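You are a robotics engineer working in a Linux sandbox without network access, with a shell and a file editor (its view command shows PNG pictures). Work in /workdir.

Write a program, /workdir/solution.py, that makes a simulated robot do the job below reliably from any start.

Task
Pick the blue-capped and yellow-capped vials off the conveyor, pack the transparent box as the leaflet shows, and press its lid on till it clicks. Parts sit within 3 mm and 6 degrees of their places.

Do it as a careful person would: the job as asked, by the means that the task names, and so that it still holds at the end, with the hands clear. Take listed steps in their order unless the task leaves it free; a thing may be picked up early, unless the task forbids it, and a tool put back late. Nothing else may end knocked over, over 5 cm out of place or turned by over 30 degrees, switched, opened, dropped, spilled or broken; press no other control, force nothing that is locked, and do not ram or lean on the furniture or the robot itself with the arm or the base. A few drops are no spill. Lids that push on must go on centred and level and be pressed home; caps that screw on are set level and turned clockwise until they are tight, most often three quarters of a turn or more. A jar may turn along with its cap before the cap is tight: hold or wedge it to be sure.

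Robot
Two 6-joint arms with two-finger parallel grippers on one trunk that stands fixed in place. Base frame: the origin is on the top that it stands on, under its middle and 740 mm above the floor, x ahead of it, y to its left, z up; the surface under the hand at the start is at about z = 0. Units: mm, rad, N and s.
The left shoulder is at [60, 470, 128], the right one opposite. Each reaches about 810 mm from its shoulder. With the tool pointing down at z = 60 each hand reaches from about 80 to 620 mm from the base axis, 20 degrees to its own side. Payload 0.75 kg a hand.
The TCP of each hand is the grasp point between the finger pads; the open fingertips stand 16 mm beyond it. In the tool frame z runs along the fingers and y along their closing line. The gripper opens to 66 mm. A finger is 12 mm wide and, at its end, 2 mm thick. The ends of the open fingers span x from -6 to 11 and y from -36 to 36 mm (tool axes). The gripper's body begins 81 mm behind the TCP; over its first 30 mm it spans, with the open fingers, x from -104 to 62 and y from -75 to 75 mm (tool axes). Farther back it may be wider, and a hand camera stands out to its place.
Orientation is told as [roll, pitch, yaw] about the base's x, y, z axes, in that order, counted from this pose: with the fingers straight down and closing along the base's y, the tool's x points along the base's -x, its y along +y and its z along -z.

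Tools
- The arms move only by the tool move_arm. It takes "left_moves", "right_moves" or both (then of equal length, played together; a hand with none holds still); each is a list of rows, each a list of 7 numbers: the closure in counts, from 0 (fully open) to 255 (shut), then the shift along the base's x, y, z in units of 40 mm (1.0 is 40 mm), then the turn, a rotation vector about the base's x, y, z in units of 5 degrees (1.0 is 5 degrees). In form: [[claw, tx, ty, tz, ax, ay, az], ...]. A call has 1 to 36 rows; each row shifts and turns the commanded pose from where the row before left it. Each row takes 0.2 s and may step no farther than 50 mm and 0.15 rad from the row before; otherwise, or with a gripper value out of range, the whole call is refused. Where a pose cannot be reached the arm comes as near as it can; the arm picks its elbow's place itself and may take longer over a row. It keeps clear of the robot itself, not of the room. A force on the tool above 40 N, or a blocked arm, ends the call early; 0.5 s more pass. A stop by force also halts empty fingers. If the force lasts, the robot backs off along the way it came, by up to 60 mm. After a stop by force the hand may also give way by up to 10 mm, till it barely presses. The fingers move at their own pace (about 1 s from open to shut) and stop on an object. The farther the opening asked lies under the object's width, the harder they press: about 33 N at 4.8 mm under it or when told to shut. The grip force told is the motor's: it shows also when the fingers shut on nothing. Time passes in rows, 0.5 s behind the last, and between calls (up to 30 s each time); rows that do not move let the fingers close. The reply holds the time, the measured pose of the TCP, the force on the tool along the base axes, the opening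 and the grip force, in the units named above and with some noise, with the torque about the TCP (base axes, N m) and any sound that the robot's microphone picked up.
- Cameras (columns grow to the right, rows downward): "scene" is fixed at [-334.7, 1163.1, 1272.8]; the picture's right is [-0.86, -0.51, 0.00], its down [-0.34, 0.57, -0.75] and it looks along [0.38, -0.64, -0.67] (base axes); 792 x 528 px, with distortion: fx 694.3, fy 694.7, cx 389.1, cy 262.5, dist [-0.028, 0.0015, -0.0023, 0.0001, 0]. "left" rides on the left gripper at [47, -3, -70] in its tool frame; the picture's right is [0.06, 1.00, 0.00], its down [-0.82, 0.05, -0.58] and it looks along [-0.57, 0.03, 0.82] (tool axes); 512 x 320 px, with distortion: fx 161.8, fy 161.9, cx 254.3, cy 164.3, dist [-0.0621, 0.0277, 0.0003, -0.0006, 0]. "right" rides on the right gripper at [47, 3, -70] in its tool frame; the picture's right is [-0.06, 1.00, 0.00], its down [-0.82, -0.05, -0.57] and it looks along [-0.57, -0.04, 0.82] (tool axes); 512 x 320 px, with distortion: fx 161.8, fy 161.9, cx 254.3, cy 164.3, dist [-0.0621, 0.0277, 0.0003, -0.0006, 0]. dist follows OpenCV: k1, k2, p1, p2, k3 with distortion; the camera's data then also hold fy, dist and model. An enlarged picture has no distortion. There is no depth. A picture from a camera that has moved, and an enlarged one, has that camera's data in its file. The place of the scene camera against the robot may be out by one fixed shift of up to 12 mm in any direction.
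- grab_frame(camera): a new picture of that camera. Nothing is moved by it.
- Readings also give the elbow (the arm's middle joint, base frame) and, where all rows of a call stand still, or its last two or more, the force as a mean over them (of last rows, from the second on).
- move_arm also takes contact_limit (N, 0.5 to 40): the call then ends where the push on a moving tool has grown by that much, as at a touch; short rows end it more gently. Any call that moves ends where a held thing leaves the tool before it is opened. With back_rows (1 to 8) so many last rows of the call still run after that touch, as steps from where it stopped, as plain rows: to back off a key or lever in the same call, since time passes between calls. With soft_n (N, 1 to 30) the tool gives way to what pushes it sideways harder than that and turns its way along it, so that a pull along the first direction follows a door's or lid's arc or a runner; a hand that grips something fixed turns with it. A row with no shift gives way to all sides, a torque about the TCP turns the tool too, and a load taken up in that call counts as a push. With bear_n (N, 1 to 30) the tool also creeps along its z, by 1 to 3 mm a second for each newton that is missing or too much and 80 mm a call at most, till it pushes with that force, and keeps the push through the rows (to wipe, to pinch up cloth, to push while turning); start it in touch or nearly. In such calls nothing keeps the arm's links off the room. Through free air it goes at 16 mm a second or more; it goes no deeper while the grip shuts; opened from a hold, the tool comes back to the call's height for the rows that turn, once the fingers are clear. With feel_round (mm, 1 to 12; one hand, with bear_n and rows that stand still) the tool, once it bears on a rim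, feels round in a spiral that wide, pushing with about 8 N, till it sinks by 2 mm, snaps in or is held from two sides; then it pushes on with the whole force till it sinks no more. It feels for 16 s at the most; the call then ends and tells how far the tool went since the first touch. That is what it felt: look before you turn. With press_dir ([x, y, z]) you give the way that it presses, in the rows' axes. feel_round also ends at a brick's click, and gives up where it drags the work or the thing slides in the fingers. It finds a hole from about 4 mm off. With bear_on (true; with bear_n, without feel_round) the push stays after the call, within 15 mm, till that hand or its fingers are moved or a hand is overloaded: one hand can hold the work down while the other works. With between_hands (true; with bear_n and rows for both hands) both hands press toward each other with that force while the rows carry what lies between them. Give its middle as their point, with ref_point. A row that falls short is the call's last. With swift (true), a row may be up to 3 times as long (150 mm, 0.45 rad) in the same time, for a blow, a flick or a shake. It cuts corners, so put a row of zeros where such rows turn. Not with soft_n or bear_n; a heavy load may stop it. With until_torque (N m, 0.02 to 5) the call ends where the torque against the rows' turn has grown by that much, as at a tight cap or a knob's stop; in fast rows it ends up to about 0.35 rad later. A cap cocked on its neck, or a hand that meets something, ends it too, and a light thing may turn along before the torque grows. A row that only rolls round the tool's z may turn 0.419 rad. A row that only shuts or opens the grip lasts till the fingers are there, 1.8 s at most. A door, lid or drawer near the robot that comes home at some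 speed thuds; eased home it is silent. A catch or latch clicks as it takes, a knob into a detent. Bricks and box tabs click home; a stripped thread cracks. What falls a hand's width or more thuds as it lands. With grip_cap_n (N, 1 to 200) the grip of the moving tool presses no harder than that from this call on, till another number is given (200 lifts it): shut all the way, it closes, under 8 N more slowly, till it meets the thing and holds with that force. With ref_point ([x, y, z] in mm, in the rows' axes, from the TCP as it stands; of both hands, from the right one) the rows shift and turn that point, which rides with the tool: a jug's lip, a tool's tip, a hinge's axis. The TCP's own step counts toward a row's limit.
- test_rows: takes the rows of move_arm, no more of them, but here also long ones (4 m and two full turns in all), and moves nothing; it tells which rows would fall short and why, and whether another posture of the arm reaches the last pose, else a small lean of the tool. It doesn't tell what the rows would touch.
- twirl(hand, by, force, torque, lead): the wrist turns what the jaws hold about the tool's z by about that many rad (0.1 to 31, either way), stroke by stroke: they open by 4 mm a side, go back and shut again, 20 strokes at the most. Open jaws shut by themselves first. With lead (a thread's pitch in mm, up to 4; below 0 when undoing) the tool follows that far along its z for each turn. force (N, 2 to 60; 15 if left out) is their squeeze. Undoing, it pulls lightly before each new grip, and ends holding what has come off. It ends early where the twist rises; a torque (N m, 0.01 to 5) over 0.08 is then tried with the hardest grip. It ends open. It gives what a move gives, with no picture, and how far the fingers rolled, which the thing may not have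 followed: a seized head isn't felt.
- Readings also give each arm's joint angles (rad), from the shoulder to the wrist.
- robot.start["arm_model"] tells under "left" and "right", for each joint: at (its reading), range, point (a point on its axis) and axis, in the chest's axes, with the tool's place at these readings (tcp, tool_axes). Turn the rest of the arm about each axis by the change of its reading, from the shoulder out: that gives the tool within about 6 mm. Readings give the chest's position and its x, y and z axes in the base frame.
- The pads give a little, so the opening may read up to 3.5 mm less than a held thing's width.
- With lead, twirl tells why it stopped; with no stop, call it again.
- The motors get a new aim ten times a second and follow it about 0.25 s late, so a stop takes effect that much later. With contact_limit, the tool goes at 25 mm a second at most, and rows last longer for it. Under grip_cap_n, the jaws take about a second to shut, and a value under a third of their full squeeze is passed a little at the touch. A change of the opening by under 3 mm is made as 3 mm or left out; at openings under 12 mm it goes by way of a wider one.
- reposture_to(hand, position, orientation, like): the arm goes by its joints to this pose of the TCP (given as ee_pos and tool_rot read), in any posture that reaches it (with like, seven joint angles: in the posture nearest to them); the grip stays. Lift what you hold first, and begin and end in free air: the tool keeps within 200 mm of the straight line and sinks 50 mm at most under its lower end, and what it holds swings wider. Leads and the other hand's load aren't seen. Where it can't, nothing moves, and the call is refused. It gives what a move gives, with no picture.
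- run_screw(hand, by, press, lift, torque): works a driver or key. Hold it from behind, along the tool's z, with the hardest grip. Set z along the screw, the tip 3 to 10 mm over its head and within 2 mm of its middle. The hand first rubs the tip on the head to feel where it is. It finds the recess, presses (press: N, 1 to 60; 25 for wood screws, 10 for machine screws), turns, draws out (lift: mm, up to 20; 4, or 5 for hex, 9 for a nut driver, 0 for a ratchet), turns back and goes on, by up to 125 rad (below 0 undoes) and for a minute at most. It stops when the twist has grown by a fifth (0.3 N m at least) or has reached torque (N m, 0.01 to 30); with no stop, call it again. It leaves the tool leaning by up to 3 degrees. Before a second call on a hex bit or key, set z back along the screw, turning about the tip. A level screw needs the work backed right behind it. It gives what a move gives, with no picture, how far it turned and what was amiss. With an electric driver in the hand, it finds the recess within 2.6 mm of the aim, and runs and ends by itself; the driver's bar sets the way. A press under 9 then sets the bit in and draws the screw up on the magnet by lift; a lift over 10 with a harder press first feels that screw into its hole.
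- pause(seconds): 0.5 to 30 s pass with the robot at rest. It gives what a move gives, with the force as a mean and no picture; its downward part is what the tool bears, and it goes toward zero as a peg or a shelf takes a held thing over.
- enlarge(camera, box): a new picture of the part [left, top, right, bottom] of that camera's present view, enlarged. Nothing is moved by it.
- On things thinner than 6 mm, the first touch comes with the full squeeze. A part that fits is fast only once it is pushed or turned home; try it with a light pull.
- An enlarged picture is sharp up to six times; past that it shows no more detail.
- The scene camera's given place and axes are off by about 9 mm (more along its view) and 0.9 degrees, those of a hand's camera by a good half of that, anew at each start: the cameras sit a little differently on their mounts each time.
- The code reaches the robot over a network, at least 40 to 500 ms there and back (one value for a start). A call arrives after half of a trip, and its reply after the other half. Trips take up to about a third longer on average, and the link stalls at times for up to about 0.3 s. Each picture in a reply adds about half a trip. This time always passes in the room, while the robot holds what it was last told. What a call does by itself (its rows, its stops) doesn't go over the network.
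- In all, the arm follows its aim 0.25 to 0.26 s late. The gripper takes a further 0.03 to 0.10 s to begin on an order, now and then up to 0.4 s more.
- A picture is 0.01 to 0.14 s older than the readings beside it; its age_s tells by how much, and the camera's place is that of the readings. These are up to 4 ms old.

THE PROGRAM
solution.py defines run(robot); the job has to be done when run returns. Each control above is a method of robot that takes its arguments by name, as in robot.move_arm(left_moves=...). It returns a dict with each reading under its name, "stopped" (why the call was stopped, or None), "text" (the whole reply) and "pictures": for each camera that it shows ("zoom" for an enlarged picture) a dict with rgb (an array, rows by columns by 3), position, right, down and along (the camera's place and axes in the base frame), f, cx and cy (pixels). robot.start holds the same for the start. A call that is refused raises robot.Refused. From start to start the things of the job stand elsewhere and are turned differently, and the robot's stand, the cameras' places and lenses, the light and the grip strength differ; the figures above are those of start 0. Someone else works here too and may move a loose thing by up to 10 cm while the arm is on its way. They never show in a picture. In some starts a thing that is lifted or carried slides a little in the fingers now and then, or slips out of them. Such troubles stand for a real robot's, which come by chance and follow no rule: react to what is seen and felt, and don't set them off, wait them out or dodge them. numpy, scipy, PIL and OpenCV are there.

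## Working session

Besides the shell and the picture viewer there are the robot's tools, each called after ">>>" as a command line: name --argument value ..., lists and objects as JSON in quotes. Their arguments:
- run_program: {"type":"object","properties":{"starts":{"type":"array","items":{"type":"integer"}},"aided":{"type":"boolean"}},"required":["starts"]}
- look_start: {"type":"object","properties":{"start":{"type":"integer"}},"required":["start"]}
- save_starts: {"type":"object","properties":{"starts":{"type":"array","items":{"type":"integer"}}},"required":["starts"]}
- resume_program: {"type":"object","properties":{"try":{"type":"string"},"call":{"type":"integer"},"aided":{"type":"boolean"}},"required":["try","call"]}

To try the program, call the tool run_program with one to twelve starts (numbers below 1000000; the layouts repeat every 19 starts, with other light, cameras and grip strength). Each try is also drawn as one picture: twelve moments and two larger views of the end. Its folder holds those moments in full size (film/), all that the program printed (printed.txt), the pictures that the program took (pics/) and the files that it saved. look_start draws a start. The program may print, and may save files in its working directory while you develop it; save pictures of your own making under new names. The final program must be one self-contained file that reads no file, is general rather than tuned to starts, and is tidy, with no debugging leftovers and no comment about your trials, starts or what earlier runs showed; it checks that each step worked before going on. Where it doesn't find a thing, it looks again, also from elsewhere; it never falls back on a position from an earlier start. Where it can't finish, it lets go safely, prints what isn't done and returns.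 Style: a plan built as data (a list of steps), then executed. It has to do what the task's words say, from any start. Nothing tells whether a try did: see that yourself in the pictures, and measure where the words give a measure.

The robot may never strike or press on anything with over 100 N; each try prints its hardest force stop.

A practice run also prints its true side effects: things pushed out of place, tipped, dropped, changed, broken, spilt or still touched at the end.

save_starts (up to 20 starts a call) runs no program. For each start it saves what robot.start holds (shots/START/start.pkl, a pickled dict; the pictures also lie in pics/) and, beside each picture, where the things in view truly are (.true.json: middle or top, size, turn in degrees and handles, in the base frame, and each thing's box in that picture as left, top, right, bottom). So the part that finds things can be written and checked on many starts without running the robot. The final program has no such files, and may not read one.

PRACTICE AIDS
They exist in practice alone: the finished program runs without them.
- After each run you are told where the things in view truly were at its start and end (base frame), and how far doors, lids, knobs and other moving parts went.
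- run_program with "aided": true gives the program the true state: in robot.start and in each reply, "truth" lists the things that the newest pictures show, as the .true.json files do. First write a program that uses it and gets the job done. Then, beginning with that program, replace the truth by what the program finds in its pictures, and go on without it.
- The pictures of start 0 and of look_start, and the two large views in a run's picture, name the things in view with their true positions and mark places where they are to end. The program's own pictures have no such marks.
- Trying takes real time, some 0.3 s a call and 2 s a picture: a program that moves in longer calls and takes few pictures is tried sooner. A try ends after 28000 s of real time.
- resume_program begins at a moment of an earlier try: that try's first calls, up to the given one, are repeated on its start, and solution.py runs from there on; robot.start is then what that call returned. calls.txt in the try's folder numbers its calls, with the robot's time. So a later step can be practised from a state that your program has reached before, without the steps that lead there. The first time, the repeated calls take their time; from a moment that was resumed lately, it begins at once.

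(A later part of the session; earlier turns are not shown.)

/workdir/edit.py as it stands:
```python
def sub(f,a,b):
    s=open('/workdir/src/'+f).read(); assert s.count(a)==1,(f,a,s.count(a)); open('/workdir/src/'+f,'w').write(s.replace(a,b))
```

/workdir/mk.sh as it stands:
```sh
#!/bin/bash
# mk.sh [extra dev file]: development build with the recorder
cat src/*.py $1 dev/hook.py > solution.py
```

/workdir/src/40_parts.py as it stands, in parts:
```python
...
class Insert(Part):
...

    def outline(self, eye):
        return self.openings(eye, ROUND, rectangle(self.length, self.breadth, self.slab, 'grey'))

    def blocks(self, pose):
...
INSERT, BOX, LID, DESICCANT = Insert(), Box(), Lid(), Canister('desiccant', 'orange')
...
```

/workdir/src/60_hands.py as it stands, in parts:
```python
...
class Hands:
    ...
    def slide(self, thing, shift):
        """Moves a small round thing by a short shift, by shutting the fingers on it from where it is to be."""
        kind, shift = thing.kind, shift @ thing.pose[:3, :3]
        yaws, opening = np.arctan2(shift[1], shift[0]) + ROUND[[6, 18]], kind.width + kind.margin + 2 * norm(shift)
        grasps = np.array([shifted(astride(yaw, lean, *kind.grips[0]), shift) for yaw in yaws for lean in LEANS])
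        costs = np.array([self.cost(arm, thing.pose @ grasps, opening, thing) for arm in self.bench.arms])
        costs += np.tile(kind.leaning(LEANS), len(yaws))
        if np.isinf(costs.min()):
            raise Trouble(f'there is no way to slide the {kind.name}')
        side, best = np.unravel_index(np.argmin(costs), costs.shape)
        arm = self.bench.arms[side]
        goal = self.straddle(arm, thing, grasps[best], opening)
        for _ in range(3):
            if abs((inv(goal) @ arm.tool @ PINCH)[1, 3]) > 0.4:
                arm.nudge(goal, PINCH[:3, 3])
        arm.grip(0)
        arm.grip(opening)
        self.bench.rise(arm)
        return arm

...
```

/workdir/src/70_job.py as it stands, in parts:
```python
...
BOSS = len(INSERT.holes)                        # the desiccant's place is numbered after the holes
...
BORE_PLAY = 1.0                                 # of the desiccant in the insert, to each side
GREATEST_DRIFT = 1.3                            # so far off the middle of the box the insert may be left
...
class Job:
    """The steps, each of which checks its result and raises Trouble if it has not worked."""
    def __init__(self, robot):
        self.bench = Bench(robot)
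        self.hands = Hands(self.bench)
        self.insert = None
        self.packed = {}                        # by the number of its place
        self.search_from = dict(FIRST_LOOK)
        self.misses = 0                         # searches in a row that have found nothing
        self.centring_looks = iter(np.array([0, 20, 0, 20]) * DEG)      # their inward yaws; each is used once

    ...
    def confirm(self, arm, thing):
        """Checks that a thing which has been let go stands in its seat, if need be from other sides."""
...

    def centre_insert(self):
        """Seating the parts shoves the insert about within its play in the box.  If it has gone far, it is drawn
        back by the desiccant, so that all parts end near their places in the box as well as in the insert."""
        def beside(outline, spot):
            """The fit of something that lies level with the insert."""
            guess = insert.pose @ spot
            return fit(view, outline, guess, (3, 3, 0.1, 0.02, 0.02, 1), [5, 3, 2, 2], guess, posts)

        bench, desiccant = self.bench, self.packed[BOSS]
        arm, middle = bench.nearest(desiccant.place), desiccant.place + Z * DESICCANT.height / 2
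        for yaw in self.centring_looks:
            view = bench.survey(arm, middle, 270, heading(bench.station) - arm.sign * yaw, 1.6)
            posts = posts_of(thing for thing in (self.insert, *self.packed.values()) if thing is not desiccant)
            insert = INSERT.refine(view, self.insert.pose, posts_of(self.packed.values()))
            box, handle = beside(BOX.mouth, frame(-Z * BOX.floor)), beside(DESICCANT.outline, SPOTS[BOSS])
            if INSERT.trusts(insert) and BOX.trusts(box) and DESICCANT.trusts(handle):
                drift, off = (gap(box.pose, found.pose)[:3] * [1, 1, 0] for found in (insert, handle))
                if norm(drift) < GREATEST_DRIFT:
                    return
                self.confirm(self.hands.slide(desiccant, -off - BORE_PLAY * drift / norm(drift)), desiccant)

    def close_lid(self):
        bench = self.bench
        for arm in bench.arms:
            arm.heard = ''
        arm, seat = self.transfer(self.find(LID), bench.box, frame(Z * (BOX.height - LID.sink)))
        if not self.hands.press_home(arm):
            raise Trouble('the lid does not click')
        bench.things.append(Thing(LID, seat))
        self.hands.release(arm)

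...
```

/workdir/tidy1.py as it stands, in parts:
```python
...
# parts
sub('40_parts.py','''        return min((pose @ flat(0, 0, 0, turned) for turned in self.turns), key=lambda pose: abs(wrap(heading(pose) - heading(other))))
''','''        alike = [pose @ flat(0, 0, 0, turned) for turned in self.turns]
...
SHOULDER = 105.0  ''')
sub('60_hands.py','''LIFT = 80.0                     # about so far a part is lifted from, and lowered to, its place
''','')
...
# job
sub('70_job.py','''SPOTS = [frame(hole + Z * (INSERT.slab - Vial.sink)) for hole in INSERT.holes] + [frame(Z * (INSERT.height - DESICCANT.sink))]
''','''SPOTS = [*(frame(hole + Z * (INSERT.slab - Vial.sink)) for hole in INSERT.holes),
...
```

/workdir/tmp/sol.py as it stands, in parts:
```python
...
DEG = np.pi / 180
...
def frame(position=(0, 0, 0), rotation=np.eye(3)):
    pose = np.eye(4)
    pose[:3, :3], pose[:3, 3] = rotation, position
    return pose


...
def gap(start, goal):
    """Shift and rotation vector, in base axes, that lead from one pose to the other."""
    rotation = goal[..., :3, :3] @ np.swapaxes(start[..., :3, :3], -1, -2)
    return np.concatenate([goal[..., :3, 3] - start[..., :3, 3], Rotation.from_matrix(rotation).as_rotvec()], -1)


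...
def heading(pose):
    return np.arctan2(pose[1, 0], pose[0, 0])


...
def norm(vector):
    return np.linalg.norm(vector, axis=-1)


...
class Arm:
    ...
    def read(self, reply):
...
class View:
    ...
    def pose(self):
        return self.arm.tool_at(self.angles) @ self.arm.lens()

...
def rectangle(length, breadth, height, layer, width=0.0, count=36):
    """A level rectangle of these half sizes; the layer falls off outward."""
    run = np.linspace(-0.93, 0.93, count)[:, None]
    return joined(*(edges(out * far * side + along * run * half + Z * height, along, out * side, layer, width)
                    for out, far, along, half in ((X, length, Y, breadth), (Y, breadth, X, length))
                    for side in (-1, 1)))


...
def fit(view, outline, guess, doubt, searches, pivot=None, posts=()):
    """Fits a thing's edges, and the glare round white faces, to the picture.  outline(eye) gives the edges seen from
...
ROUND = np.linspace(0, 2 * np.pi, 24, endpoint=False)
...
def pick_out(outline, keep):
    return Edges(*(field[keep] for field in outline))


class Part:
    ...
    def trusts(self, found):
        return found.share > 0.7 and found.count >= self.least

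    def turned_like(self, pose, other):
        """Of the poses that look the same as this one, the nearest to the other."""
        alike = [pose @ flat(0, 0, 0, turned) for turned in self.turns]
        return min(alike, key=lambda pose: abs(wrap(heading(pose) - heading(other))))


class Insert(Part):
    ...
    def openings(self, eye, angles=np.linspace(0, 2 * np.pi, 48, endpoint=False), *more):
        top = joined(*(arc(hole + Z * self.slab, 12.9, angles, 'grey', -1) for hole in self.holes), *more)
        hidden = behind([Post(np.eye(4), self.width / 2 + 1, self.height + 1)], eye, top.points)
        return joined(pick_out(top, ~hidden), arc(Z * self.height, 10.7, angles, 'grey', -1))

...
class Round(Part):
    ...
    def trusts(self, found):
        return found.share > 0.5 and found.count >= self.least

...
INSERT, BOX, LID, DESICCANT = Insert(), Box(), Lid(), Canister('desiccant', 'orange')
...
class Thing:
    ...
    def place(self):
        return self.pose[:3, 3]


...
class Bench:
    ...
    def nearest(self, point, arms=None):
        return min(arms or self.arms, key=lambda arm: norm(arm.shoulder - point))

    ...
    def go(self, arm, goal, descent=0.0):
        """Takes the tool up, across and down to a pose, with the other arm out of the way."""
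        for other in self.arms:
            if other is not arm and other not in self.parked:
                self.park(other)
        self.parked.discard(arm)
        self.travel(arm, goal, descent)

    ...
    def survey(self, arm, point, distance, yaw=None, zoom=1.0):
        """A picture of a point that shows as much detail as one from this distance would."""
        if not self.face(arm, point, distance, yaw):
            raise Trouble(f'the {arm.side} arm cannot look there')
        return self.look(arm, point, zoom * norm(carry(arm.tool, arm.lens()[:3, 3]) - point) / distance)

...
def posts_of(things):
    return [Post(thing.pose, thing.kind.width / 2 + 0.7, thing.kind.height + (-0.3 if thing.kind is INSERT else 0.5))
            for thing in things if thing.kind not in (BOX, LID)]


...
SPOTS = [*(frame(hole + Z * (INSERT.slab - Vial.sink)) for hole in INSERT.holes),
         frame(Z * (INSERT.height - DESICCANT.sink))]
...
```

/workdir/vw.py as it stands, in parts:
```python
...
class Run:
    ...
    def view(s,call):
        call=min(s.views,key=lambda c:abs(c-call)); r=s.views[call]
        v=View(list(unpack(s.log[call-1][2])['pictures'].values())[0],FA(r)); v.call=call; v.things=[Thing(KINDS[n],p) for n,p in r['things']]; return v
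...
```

View /workdir/tmp/v.png

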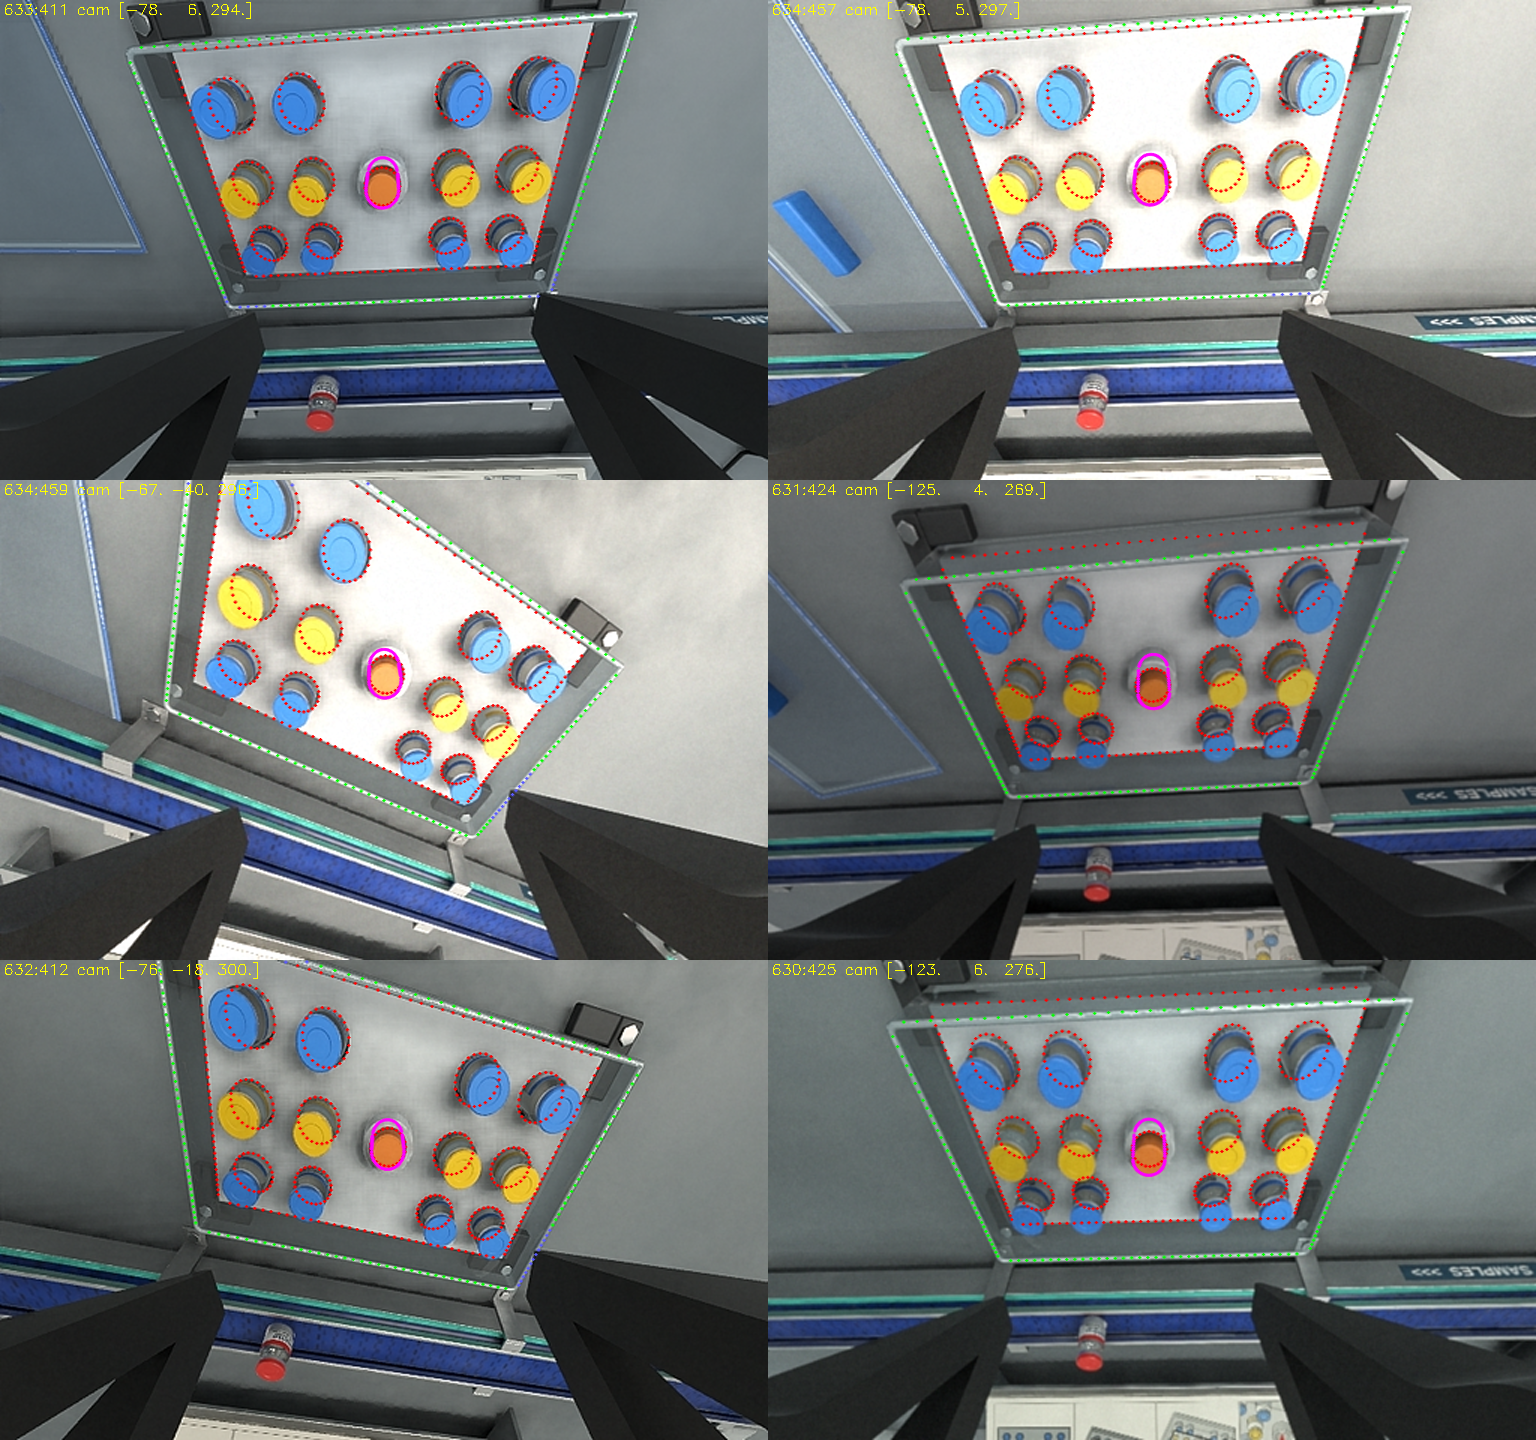

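```bash
cd /workdir && cat > tmp/rel3.py <<'E'
import sys,re; sys.path.insert(0,'/workdir')
from vw import *
def mouth(eye):
    rim = rectangle(*BOX.rim, 'grey', 3.0)
    return pick_out(rim, np.abs(np.sum((eye - rim.points) * rim.falling, 1)) > EDGE)
EDGE=float(sys.argv[1])
def measure(v):
    box=[t for t in v.things if t.kind is BOX][0]; ins=[t for t in v.things if t.kind is INSERT][0]
    parts=[t for t in v.things if isinstance(t.kind,Round) and t.place[2]<30 and norm(t.place[:2]-box.place[:2])<110]
    b=fit(v,mouth,box.pose,(4,4,2,0.3,0.3,1),[6,3,2,2],box.pose)
    B=INSERT.turned_like(b.pose,ins.pose)@frame(Z*BOX.floor)
    offs=[];sh=[]
    for t in parts:
        spot=min(SPOTS,key=lambda s:norm((ins.pose@s)[:3,3]-t.place)); g=B@spot
        f=fit(v,t.kind.outline,g,(3,3,0.1,0.02,0.02,0.01),[5,3,2,2],g,posts_of(o for o in [ins,*parts] if o is not t))
        if t.kind.trusts(f): offs.append(gap(g,f.pose)[:2])
        sh.append(f.share)
    offs=np.array(offs)
    return 'box %.2f/%d dz %.1f cam %s n %d minshare %.2f mean %s worst %.1f last %s'%(b.share,b.count,b.pose[2,3],(v.pose[:2,3]-box.place[:2]).round(),len(offs),min(sh),offs.mean(0),norm(offs).max(),offs[-1])
for run in sys.argv[2:]:
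    R=Run(run); print(R.name)
    for c in map(int,re.findall(r'DRIFT (\d+)',open(f'/workdir/runs/{R.name}/log.txt').read()) or sorted(R.views)):
        v=R.view(c); print('  ',c,v.arm.side[0],'f%.0f'%v.focal[0],measure(v))
E
python tmp/rel3.py 20 045_600 046_610 $(for s in 624 625 626 627 628 629 630 631 632 633 634 635; do echo 048_$s; done)
```

```text
045_start600
   2 l f162 box 1.00/91 dz 0.5 cam [-68.  -2.] n 12 minshare 0.48 mean [-0.72  0.  ] worst 1.8 last [-1.61 -0.39]
   3 l f266 box 1.00/91 dz 0.4 cam [-68.  -2.] n 13 minshare 0.54 mean [-1.05  0.03] worst 2.1 last [-1.53 -0.37]
   5 l f162 box 1.00/144 dz 0.3 cam [-128.   36.] n 11 minshare 0.49 mean [-0.48 -0.1 ] worst 1.9 last [-1.85 -0.2 ]
   6 l f266 box 0.98/141 dz 0.3 cam [-128.   36.] n 13 minshare 0.62 mean [-0.64 -0.09] worst 1.5 last [-1.41 -0.48]
   8 l f162 box 1.00/93 dz 0.8 cam [-65.  40.] n 9 minshare 0.37 mean [-0.5  -0.13] worst 1.7 last [-1.67 -0.25]
   9 l f266 box 1.00/93 dz 0.4 cam [-65.  40.] n 13 minshare 0.54 mean [-1.08 -0.07] worst 1.9 last [-1.7  -0.32]
   12 r f162 box 0.98/113 dz 0.9 cam [-101.  -23.] n 12 minshare 0.50 mean [-0.1  -0.09] worst 1.6 last [-1.24 -0.69]
   13 r f266 box 0.95/111 dz 1.1 cam [-101.  -23.] n 13 minshare 0.60 mean [-0.37 -0.2 ] worst 1.4 last [-1.1  -0.73]
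   15 r f162 box 0.83/120 dz 0.4 cam [-167.  -43.] n 10 minshare 0.49 mean [-0.3  -0.09] worst 2.2 last [-2.11 -0.7 ]
   16 r f266 box 0.90/129 dz 0.5 cam [-167.  -43.] n 13 minshare 0.68 mean [-0.58 -0.07] worst 1.7 last [-1.59 -0.65]
   18 r f162 box 0.87/110 dz 0.7 cam [-105.  -59.] n 9 minshare 0.46 mean [-0.43 -0.14] worst 2.2 last [-1.58 -0.87]
   19 r f266 box 0.96/121 dz 1.0 cam [-105.  -59.] n 13 minshare 0.54 mean [-0.47 -0.05] worst 1.7 last [-1.11 -0.75]
046_start610
   3 l f162 box 0.83/68 dz -0.2 cam [-98.  98.] n 12 minshare 0.59 mean [-0.52 -1.  ] worst 2.9 last [-1.04 -0.77]
   4 l f266 box 0.81/68 dz 0.2 cam [-98.  98.] n 12 minshare 0.75 mean [-0.66 -1.45] worst 3.1 last [-0.96 -1.31]
   6 l f162 box 0.89/90 dz -0.8 cam [-122.  120.] n 13 minshare 0.54 mean [-0.39 -0.12] worst 2.7 last [-1.07 -0.08]
   7 l f266 box 0.83/84 dz 0.0 cam [-122.  120.] n 13 minshare 0.71 mean [-0.6  -0.77] worst 2.9 last [-0.87 -0.83]
   9 l f162 box 0.86/86 dz -0.9 cam [-111.  113.] n 13 minshare 0.60 mean [-0.28 -0.15] worst 2.6 last [-0.92 -0.08]
   10 l f266 box 0.81/81 dz -0.1 cam [-111.  113.] n 13 minshare 0.79 mean [-0.54 -0.77] worst 2.9 last [-0.71 -0.9 ]
   13 r f162 box 1.00/88 dz 1.2 cam [-30.   2.] n 7 minshare 0.35 mean [-0.93 -0.97] worst 2.3 last [-1.02 -1.41]
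   14 r f266 box 0.99/88 dz 0.8 cam [-30.   2.] n 13 minshare 0.56 mean [-1.17 -0.76] worst 2.7 last [-0.91 -1.57]
   16 r f162 box 0.99/130 dz 1.8 cam [-32.   0.] n 5 minshare 0.30 mean [-0.83 -0.77] worst 2.3 last [-1.42 -1.35]
   17 r f266 box 0.99/130 dz 0.8 cam [-32.   0.] n 13 minshare 0.52 mean [-1.19 -0.62] worst 2.2 last [-0.91 -1.36]
   19 r f162 box 1.00/103 dz 1.2 cam [-27. -16.] n 6 minshare 0.34 mean [-0.81 -0.9 ] worst 2.0 last [-0.98 -1.75]
   20 r f266 box 0.99/103 dz 0.7 cam [-27. -16.] n 13 minshare 0.55 mean [-1.15 -0.73] worst 2.9 last [-0.77 -1.47]
048_start624
   424 l f243 box 0.98/130 dz 0.1 cam [-33.  -1.] n 13 minshare 0.51 mean [-0.67  0.3 ] worst 2.0 last [-1.31 -0.31]
048_start625
   427 l f250 box 0.98/130 dz 0.0 cam [-33.  -1.] n 12 minshare 0.49 mean [-0.22  0.74] worst 2.4 last [-0.36  1.51]
048_start626
   416 r f251 box 0.95/127 dz 1.0 cam [-124.    7.] n 13 minshare 0.53 mean [ 0.28 -0.81] worst 2.2 last [-1.05 -1.58]
048_start627
   412 l f250 box 1.00/108 dz 0.6 cam [-77.  -4.] n 5 minshare 0.39 mean [-0.84 -0.52] worst 1.7 last [-0.76 -1.53]
   424 l f250 box 1.00/95 dz 0.6 cam [-66.  34.] n 5 minshare 0.41 mean [-0.49 -0.01] worst 1.3 last [-0.26  0.2 ]
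048_start628
   432 l f251 box 0.99/143 dz 0.4 cam [-124.   -4.] n 13 minshare 0.56 mean [-0.8  0.9] worst 2.2 last [-1.8  0.2]
   445 l f241 box 0.99/88 dz 0.9 cam [-67.  39.] n 7 minshare 0.42 mean [-0.22  0.57] worst 1.5 last [0.4  1.03]
048_start629
   442 r f251 box 1.00/133 dz 0.3 cam [-33.   5.] n 12 minshare 0.48 mean [-1.34 -1.22] worst 3.1 last [-1.63 -1.38]
   456 r f251 box 0.98/117 dz 0.5 cam [-32.  -2.] n 11 minshare 0.47 mean [-0.91 -0.7 ] worst 2.3 last [-0.19 -0.23]
   470 r f251 box 0.99/132 dz 0.3 cam [-32.   6.] n 13 minshare 0.52 mean [0.96 1.03] worst 2.6 last [1.72 1.96]
   482 r f252 box 0.98/117 dz 0.4 cam [-32.  -3.] n 12 minshare 0.50 mean [ 0.16 -0.1 ] worst 1.4 last [ 0.04 -0.22]
048_start630
   425 r f248 box 0.95/137 dz 0.8 cam [-123.    6.] n 13 minshare 0.57 mean [1.07 0.26] worst 2.1 last [ 1.   -0.05]
048_start631
   424 r f242 box 0.86/124 dz 0.8 cam [-125.    4.] n 13 minshare 0.55 mean [-0.42  0.96] worst 2.3 last [-1.71  1.58]
048_start632
   412 r f254 box 1.00/92 dz 0.3 cam [-76. -18.] n 13 minshare 0.53 mean [-0.46  0.38] worst 2.0 last [-1.14 -0.15]
048_start633
   411 r f248 box 1.00/96 dz 0.6 cam [-78.   6.] n 11 minshare 0.45 mean [-0.62  0.92] worst 2.6 last [-1.02  0.69]
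048_start634
   457 r f251 box 0.99/102 dz 0.5 cam [-78.   5.] n 13 minshare 0.64 mean [-0.81 -0.71] worst 2.2 last [-0.55 -1.61]
   459 r f251 box 0.99/86 dz 1.2 cam [-67. -40.] n 13 minshare 0.60 mean [-0.95 -0.64] worst 2.3 last [-0.63 -1.64]
048_start635
   432 l f244 box 1.00/90 dz 0.2 cam [-74.  18.] n 11 minshare 0.50 mean [0.22 0.18] worst 1.7 last [ 0.07 -0.5 ]
```

```bash
cd /workdir && cat > tmp/rel4.py <<'E'
import sys,re; sys.path.insert(0,'/workdir')
from vw import *
def mouth(eye):
    rim = rectangle(*BOX.rim, 'grey', 3.0)
    return pick_out(rim, np.abs(np.sum((eye - rim.points) * rim.falling, 1)) > 20)
def slab(eye):
    r=rectangle(INSERT.length, INSERT.breadth, INSERT.slab, 'grey')
    return INSERT.openings(eye, ROUND, pick_out(r, np.sum((eye - r.points) * r.falling, 1) < -20))
def measure(v):
    box=[t for t in v.things if t.kind is BOX][0]; ins=[t for t in v.things if t.kind is INSERT][0]
    parts=[t for t in v.things if isinstance(t.kind,Round) and t.place[2]<30 and norm(t.place[:2]-box.place[:2])<110]
    posts=posts_of(parts); out=''
    b=fit(v,mouth,box.pose,(4,4,2,0.3,0.3,1),[6,3,2,2],box.pose)
    g=INSERT.turned_like(b.pose,ins.pose)@frame(Z*BOX.floor)
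    for o,dz in ((INSERT.outline,0.1),(slab,0.1),(INSERT.openings,0.1),(slab,0.7)):
        f=fit(v,o,g,(3,3,dz,0.02,0.02,1),[5,3,2,2],g,posts); out+=' | %5.1f %5.1f %.2f/%d'%(*gap(g,f.pose)[:2],f.share,f.count)
    i=fit(v,slab,ins.pose,(4,4,2,0.3,0.3,1),[6,3,2,2],ins.pose,posts); g=i.pose@frame(-Z*BOX.floor)
    f=fit(v,mouth,g,(3,3,0.1,0.02,0.02,1),[5,3,2,2],g); out+=' || %5.1f %5.1f %.2f/%d'%(*gap(f.pose,g)[:2],f.share,f.count)
    return '%5.0f %4.0f'%tuple(v.pose[:2,3]-box.place[:2])+out
for run in sys.argv[1:]:
    R=Run(run); print(R.name)
    for c in map(int,re.findall(r'DRIFT (\d+)',open(f'/workdir/runs/{R.name}/log.txt').read()) or sorted(R.views)):
        v=R.view(c)
        if v.focal[0]>200: print('  %3d'%c,v.arm.side[0],measure(v))
E
python tmp/rel4.py 045_600 046_610 $(for s in 624 625 626 627 628 629 630 631 632 633 634 635; do echo 048_$s; done)
```

```text
045_start600
    3 l   -68   -2 |  -1.4  -0.0 0.92/197 |  -1.4  -0.0 0.92/192 |  -1.3   0.1 0.90/257 |  -1.3  -0.0 0.91/191 ||  -1.1  -0.0 0.98/89
    6 l  -128   36 |  -1.1   0.0 0.90/219 |  -1.2   0.0 0.90/186 |  -1.1   0.1 0.86/221 |  -1.2   0.0 0.90/190 ||  -1.0   0.1 0.97/139
    9 l   -65   40 |  -1.3   0.1 0.93/200 |  -1.3   0.1 0.93/176 |  -1.2   0.1 0.89/216 |  -1.3   0.1 0.93/177 ||  -1.0   0.2 1.00/93
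   13 r  -101  -23 |  -0.7  -0.2 0.94/217 |  -0.7  -0.2 0.95/198 |  -0.6  -0.2 0.92/259 |  -0.7  -0.2 0.95/198 ||  -0.7  -0.2 0.95/111
   16 r  -167  -43 |  -1.3  -0.2 0.88/201 |  -1.1  -0.2 0.87/173 |  -1.2  -0.2 0.82/206 |  -1.1  -0.2 0.87/173 ||  -1.2  -0.2 0.89/128
   19 r  -105  -59 |  -0.7  -0.1 0.95/216 |  -0.6  -0.1 0.95/194 |  -0.6  -0.1 0.92/266 |  -0.6  -0.1 0.95/193 ||  -0.6  -0.1 0.96/121
046_start610
    4 l   -98   98 |  -1.3  -0.3 0.84/162 |  -1.3  -0.2 0.86/134 |  -1.3  -0.3 0.84/207 |  -1.4  -0.1 0.85/135 ||  -0.7  -0.8 0.78/65
    7 l  -122  120 |  -1.2   0.3 0.91/196 |  -1.3   0.2 0.91/150 |  -1.2   0.2 0.88/234 |  -1.4   0.5 0.91/150 ||  -0.6  -0.8 0.78/79
   10 l  -111  113 |  -1.2   0.5 0.86/173 |  -1.3   0.3 0.86/135 |  -1.2   0.3 0.84/222 |  -1.4   0.6 0.88/140 ||  -0.3  -0.9 0.73/72
   14 r   -30    2 |  -1.2  -0.5 0.92/222 |  -1.2  -0.5 0.92/222 |  -1.2  -0.5 0.87/239 |  -1.2  -0.5 0.92/223 ||  -1.3  -0.5 0.99/89
   17 r   -32    0 |  -1.2  -0.4 0.95/259 |  -1.2  -0.4 0.95/259 |  -1.2  -0.4 0.88/241 |  -1.2  -0.4 0.95/259 ||  -1.3  -0.4 0.99/130
   20 r   -27  -16 |  -1.2  -0.5 0.93/228 |  -1.2  -0.5 0.93/228 |  -1.2  -0.4 0.89/235 |  -1.2  -0.5 0.92/227 ||  -1.2  -0.5 0.99/103
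048_start624
  424 l   -33   -1 |  -0.9  -0.3 0.94/245 |  -0.9  -0.3 0.94/245 |  -0.8  -0.2 0.88/243 |  -0.9  -0.2 0.95/248 ||  -1.0  -0.3 0.98/130
048_start625
  427 l   -33   -1 |  -0.6   0.9 0.97/227 |  -0.6   0.9 0.97/227 |  -0.4   0.9 0.93/175 |  -0.6   0.9 0.97/228 ||  -0.7   0.9 0.98/130
048_start626
  416 r  -124    7 |  -0.4  -1.0 0.89/211 |  -0.4  -1.0 0.90/179 |  -0.2  -0.8 0.87/207 |  -0.4  -0.9 0.90/182 ||  -0.3  -1.0 0.92/123
048_start627
  412 l   -77   -4 |  -1.1  -1.3 0.81/213 |  -1.1  -1.3 0.93/213 |  -1.0  -1.2 0.88/257 |  -1.1  -1.3 0.93/214 ||  -1.0  -1.3 1.00/108
  424 l   -66   34 |  -0.0   0.7 0.94/207 |  -0.1   0.7 0.93/183 |  -0.1   0.8 0.90/233 |  -0.1   0.7 0.93/183 ||  -0.2   0.7 1.00/95
048_start628
  432 l  -124   -4 |  -1.0   1.1 0.84/193 |  -1.0   1.1 0.88/170 |  -1.0   1.2 0.84/204 |  -1.1   1.1 0.87/174 ||  -1.1   1.1 0.99/142
  445 l   -67   39 |  -0.1   1.0 0.93/201 |  -0.1   1.0 0.91/170 |  -0.1   1.2 0.86/203 |  -0.1   1.0 0.92/174 ||  -0.0   1.1 0.99/88
048_start629
  442 r   -33    5 |  -1.2  -1.3 0.97/249 |  -1.2  -1.3 0.97/249 |  -1.2  -1.2 0.92/221 |  -1.2  -1.3 0.96/248 ||  -1.4  -1.3 1.00/133
  456 r   -32   -2 |  -0.8  -0.9 0.95/244 |  -0.8  -0.9 0.95/244 |  -0.8  -0.8 0.92/231 |  -0.8  -0.9 0.95/244 ||  -0.9  -0.9 0.98/117
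  470 r   -32    6 |   1.3   1.3 0.93/203 |   1.3   1.3 0.93/203 |   1.2   1.1 0.87/150 |   1.3   1.3 0.93/202 ||   1.1   1.3 0.99/132
  482 r   -32   -3 |  -0.1  -0.2 0.97/242 |  -0.1  -0.2 0.97/242 |   0.3  -0.4 0.93/207 |  -0.1  -0.2 0.97/243 ||  -0.2  -0.0 0.96/114
048_start630
  425 r  -123    6 |   0.7   0.3 0.94/214 |   0.7   0.3 0.94/179 |   0.9   0.4 0.91/207 |   0.7   0.3 0.94/180 ||   0.8   0.3 0.95/137
048_start631
  424 r  -125    4 |  -0.8   0.8 0.81/163 |  -0.6   0.8 0.97/149 |  -0.5   0.9 0.98/151 |  -0.7   0.8 0.97/153 ||  -0.7   0.8 0.84/121
048_start632
  412 r   -76  -18 |  -0.1   0.4 0.94/213 |  -0.2   0.4 0.94/190 |  -0.3   0.6 0.89/211 |  -0.2   0.4 0.94/190 ||  -0.3   0.4 1.00/92
048_start633
  411 r   -78    6 |  -0.8   0.9 0.79/212 |  -0.8   0.9 0.92/212 |  -0.8   0.9 0.88/259 |  -0.8   0.9 0.92/213 ||  -0.7   0.9 1.00/96
048_start634
  457 r   -78    5 |  -0.9  -0.5 0.81/216 |  -0.9  -0.5 0.93/215 |  -0.8  -0.4 0.91/273 |  -0.9  -0.5 0.94/217 ||  -0.8  -0.5 0.99/102
  459 r   -67  -40 |  -0.9  -0.6 0.93/223 |  -0.8  -0.6 0.92/196 |  -0.8  -0.6 0.91/263 |  -0.8  -0.6 0.92/196 ||  -1.0  -0.6 0.99/86
048_start635
  432 l   -74   18 |  -0.0   0.4 0.99/219 |  -0.0   0.4 0.98/189 |  -0.1   0.5 0.97/228 |  -0.1   0.4 0.98/189 ||   0.0   0.4 1.00/90
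```

```bash
cd /workdir && python - <<'E'
from edit import sub
s=open('src/70_job.py').read()
a=s.index('    def centre_insert(self):'); b=s.index('    def close_lid(self):')
s=s[:a]+'''    def measure_drift(self, yaw):
        """How far the insert and the desiccant lie off the middle of the box; None if the picture does not tell."""
        bench, desiccant = self.bench, self.packed[BOSS]
        arm, middle = bench.nearest(desiccant.place), desiccant.place + Z * DESICCANT.height / 2
        view = bench.survey(arm, middle, 270, heading(bench.station) - arm.sign * yaw, 1.6)
        box = fit(view, BOX.clear_rim, bench.box.pose, (4, 4, 2, 0.3, 0.3, 1), [6, 3, 2, 2], bench.box.pose)
        offsets = []
        for thing, outline in ((self.insert, INSERT.openings), (desiccant, DESICCANT.outline)):
            centred = box.pose @ frame(Z * thing.place[2])
            posts = posts_of(other for other in bench.things if other is not thing)
            found = fit(view, outline, centred, (3, 3, 0.1, 0.02, 0.02, 1), [5, 3, 2, 2], centred, posts)
            if not (BOX.trusts(box) and thing.kind.trusts(found)):
                return None
            offsets.append(gap(centred, found.pose)[:3] * [1, 1, 0])
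        return offsets

    def centre_insert(self):
        """Seating the parts shoves the insert about within its play.  If it has gone far, it is drawn back
        by the desiccant, so that all parts end near their places in the box as well as in the insert."""
        desiccant = self.packed[BOSS]
        for drift, handle in filter(None, map(self.measure_drift, self.centring_looks)):
            if norm(drift) < GREATEST_DRIFT:
                return
            arm = self.hands.slide(desiccant, -handle - BORE_PLAY * drift / norm(drift))
            self.confirm(arm, desiccant)

'''+s[b:]
open('src/70_job.py','w').write(s)
sub('70_job.py','''iter(np.array([0, 20, 0, 20]) * DEG)      # their inward yaws; each is used once''','''iter([0.0, 20 * DEG] * 3)         # their inward yaws; each is used once''')
sub('40_parts.py','''    def outline(self, eye):
        foot = rectangle(*self.foot, 'grey', 2.5)
''','''    def clear_rim(self, eye):
        """The rim but for walls that are seen edge on, where it merges with the edge of the insert."""
        rim = self.mouth(eye)
        return pick_out(rim, np.abs(np.sum((eye - rim.points) * rim.falling, 1)) > 20)

    def outline(self, eye):
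        foot = rectangle(*self.foot, 'grey', 2.5)
''')
sub('60_hands.py','''        """Moves a small round thing by a short shift, by shutting the fingers on it from where it is to be."""''','''        """Shifts a small round thing a little, by shutting the fingers on it where it is to be; gives the arm."""''')
E
sed -n '/def slide/,/def pick/p' src/60_hands.py; awk 'length>120' src/*.py
cat > tmp/rel5.py <<'E'
import sys,re; sys.path.insert(0,'/workdir')
from vw import *
for run in sys.argv[1:]:
    R=Run(run)
    for c in map(int,re.findall(r'DRIFT (\d+)',open(f'/workdir/runs/{R.name}/log.txt').read())):
        v=R.view(c); j=Job.__new__(Job); b=j.bench=types.SimpleNamespace(things=v.things,box=[t for t in v.things if t.kind is BOX][0],station=np.eye(4),nearest=lambda p:types.SimpleNamespace(sign=1),survey=lambda *a:v)
        j.insert=[t for t in v.things if t.kind is INSERT][0]; j.packed={BOSS:[t for t in v.things if t.kind is DESICCANT][-1]}
        print(R.name,c,j.measure_drift(0))
E
python tmp/rel5.py $(for s in 624 625 626 627 628 629 630 631 632 633 634 635; do echo 048_$s; done)
```

```text
    def slide(self, thing, shift):
        """Shifts a small round thing a little, by shutting the fingers on it where it is to be; gives the arm."""
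        kind, shift = thing.kind, shift @ thing.pose[:3, :3]
        yaws, opening = np.arctan2(shift[1], shift[0]) + ROUND[[6, 18]], kind.width + kind.margin + 2 * norm(shift)
        grasps = np.array([shifted(astride(yaw, lean, *kind.grips[0]), shift) for yaw in yaws for lean in LEANS])
        costs = np.array([self.cost(arm, thing.pose @ grasps, opening, thing) for arm in self.bench.arms])
        costs += np.tile(kind.leaning(LEANS), len(yaws))
        if np.isinf(costs.min()):
            raise Trouble(f'there is no way to slide the {kind.name}')
        side, best = np.unravel_index(np.argmin(costs), costs.shape)
        arm = self.bench.arms[side]
        goal = self.straddle(arm, thing, grasps[best], opening)
        for _ in range(3):
            if abs((inv(goal) @ arm.tool @ PINCH)[1, 3]) > 0.4:
                arm.nudge(goal, PINCH[:3, 3])
        arm.grip(0)
        arm.grip(opening)
        self.bench.rise(arm)
        return arm

    def pick(self, arm, thing, grasp):
048_start624 424 [array([-0.79, -0.17,  0.  ]), array([-1.31, -0.31, -0.  ])]
048_start625 427 [array([-0.38,  0.87,  0.  ]), array([-0.36,  1.51,  0.  ])]
048_start626 416 [array([-0.17, -0.83,  0.  ]), array([-1.05, -1.58, -0.  ])]
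048_start627 412 [array([-0.96, -1.23, -0.  ]), array([-0.76, -1.53, -0.  ])]
048_start627 424 [array([-0.14,  0.76, -0.  ]), array([-0.22,  0.18, -0.  ])]
048_start628 432 [array([-1.01,  1.21,  0.  ]), array([-1.8,  0.2,  0. ])]
048_start628 445 [array([-0.12,  1.15,  0.  ]), array([ 0.27,  1.1 , -0.  ])]
048_start629 442 [array([-1.23, -1.2 ,  0.  ]), array([-1.63, -1.38,  0.  ])]
048_start629 456 [array([-0.8 , -0.83, -0.  ]), array([-0.23, -0.24, -0.  ])]
048_start629 470 [array([1.19, 1.12, 0.  ]), array([ 1.64,  1.97, -0.  ])]
048_start629 482 [array([ 0.3 , -0.39,  0.  ]), array([-0.  , -0.22,  0.  ])]
048_start630 425 [array([0.88, 0.42, 0.  ]), array([ 1.  , -0.05, -0.  ])]
048_start631 424 [array([-0.54,  0.86,  0.  ]), array([-1.71,  1.58, -0.  ])]
048_start632 412 [array([-0.3 ,  0.57, -0.  ]), array([-1.14, -0.15, -0.  ])]
048_start633 411 [array([-0.81,  0.92,  0.  ]), array([-1.02,  0.69, -0.  ])]
048_start634 457 [array([-0.79, -0.45, -0.  ]), array([-0.55, -1.61,  0.  ])]
048_start634 459 [array([-0.83, -0.63, -0.  ]), array([-0.63, -1.64,  0.  ])]
048_start635 432 [array([-0.07,  0.46,  0.  ]), array([ 0.07, -0.5 , -0.  ])]
```

```bash
cd /workdir && python - <<'E'
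from edit import sub
sub('70_job.py','''            self.confirm(arm, desiccant)

    def close_lid''','''            self.confirm(arm, desiccant)
        print('The insert is left where its play in the box has let it go.')

    def close_lid''')
E
./mk.sh && python -c "import solution"
```

```text
(no output)
```

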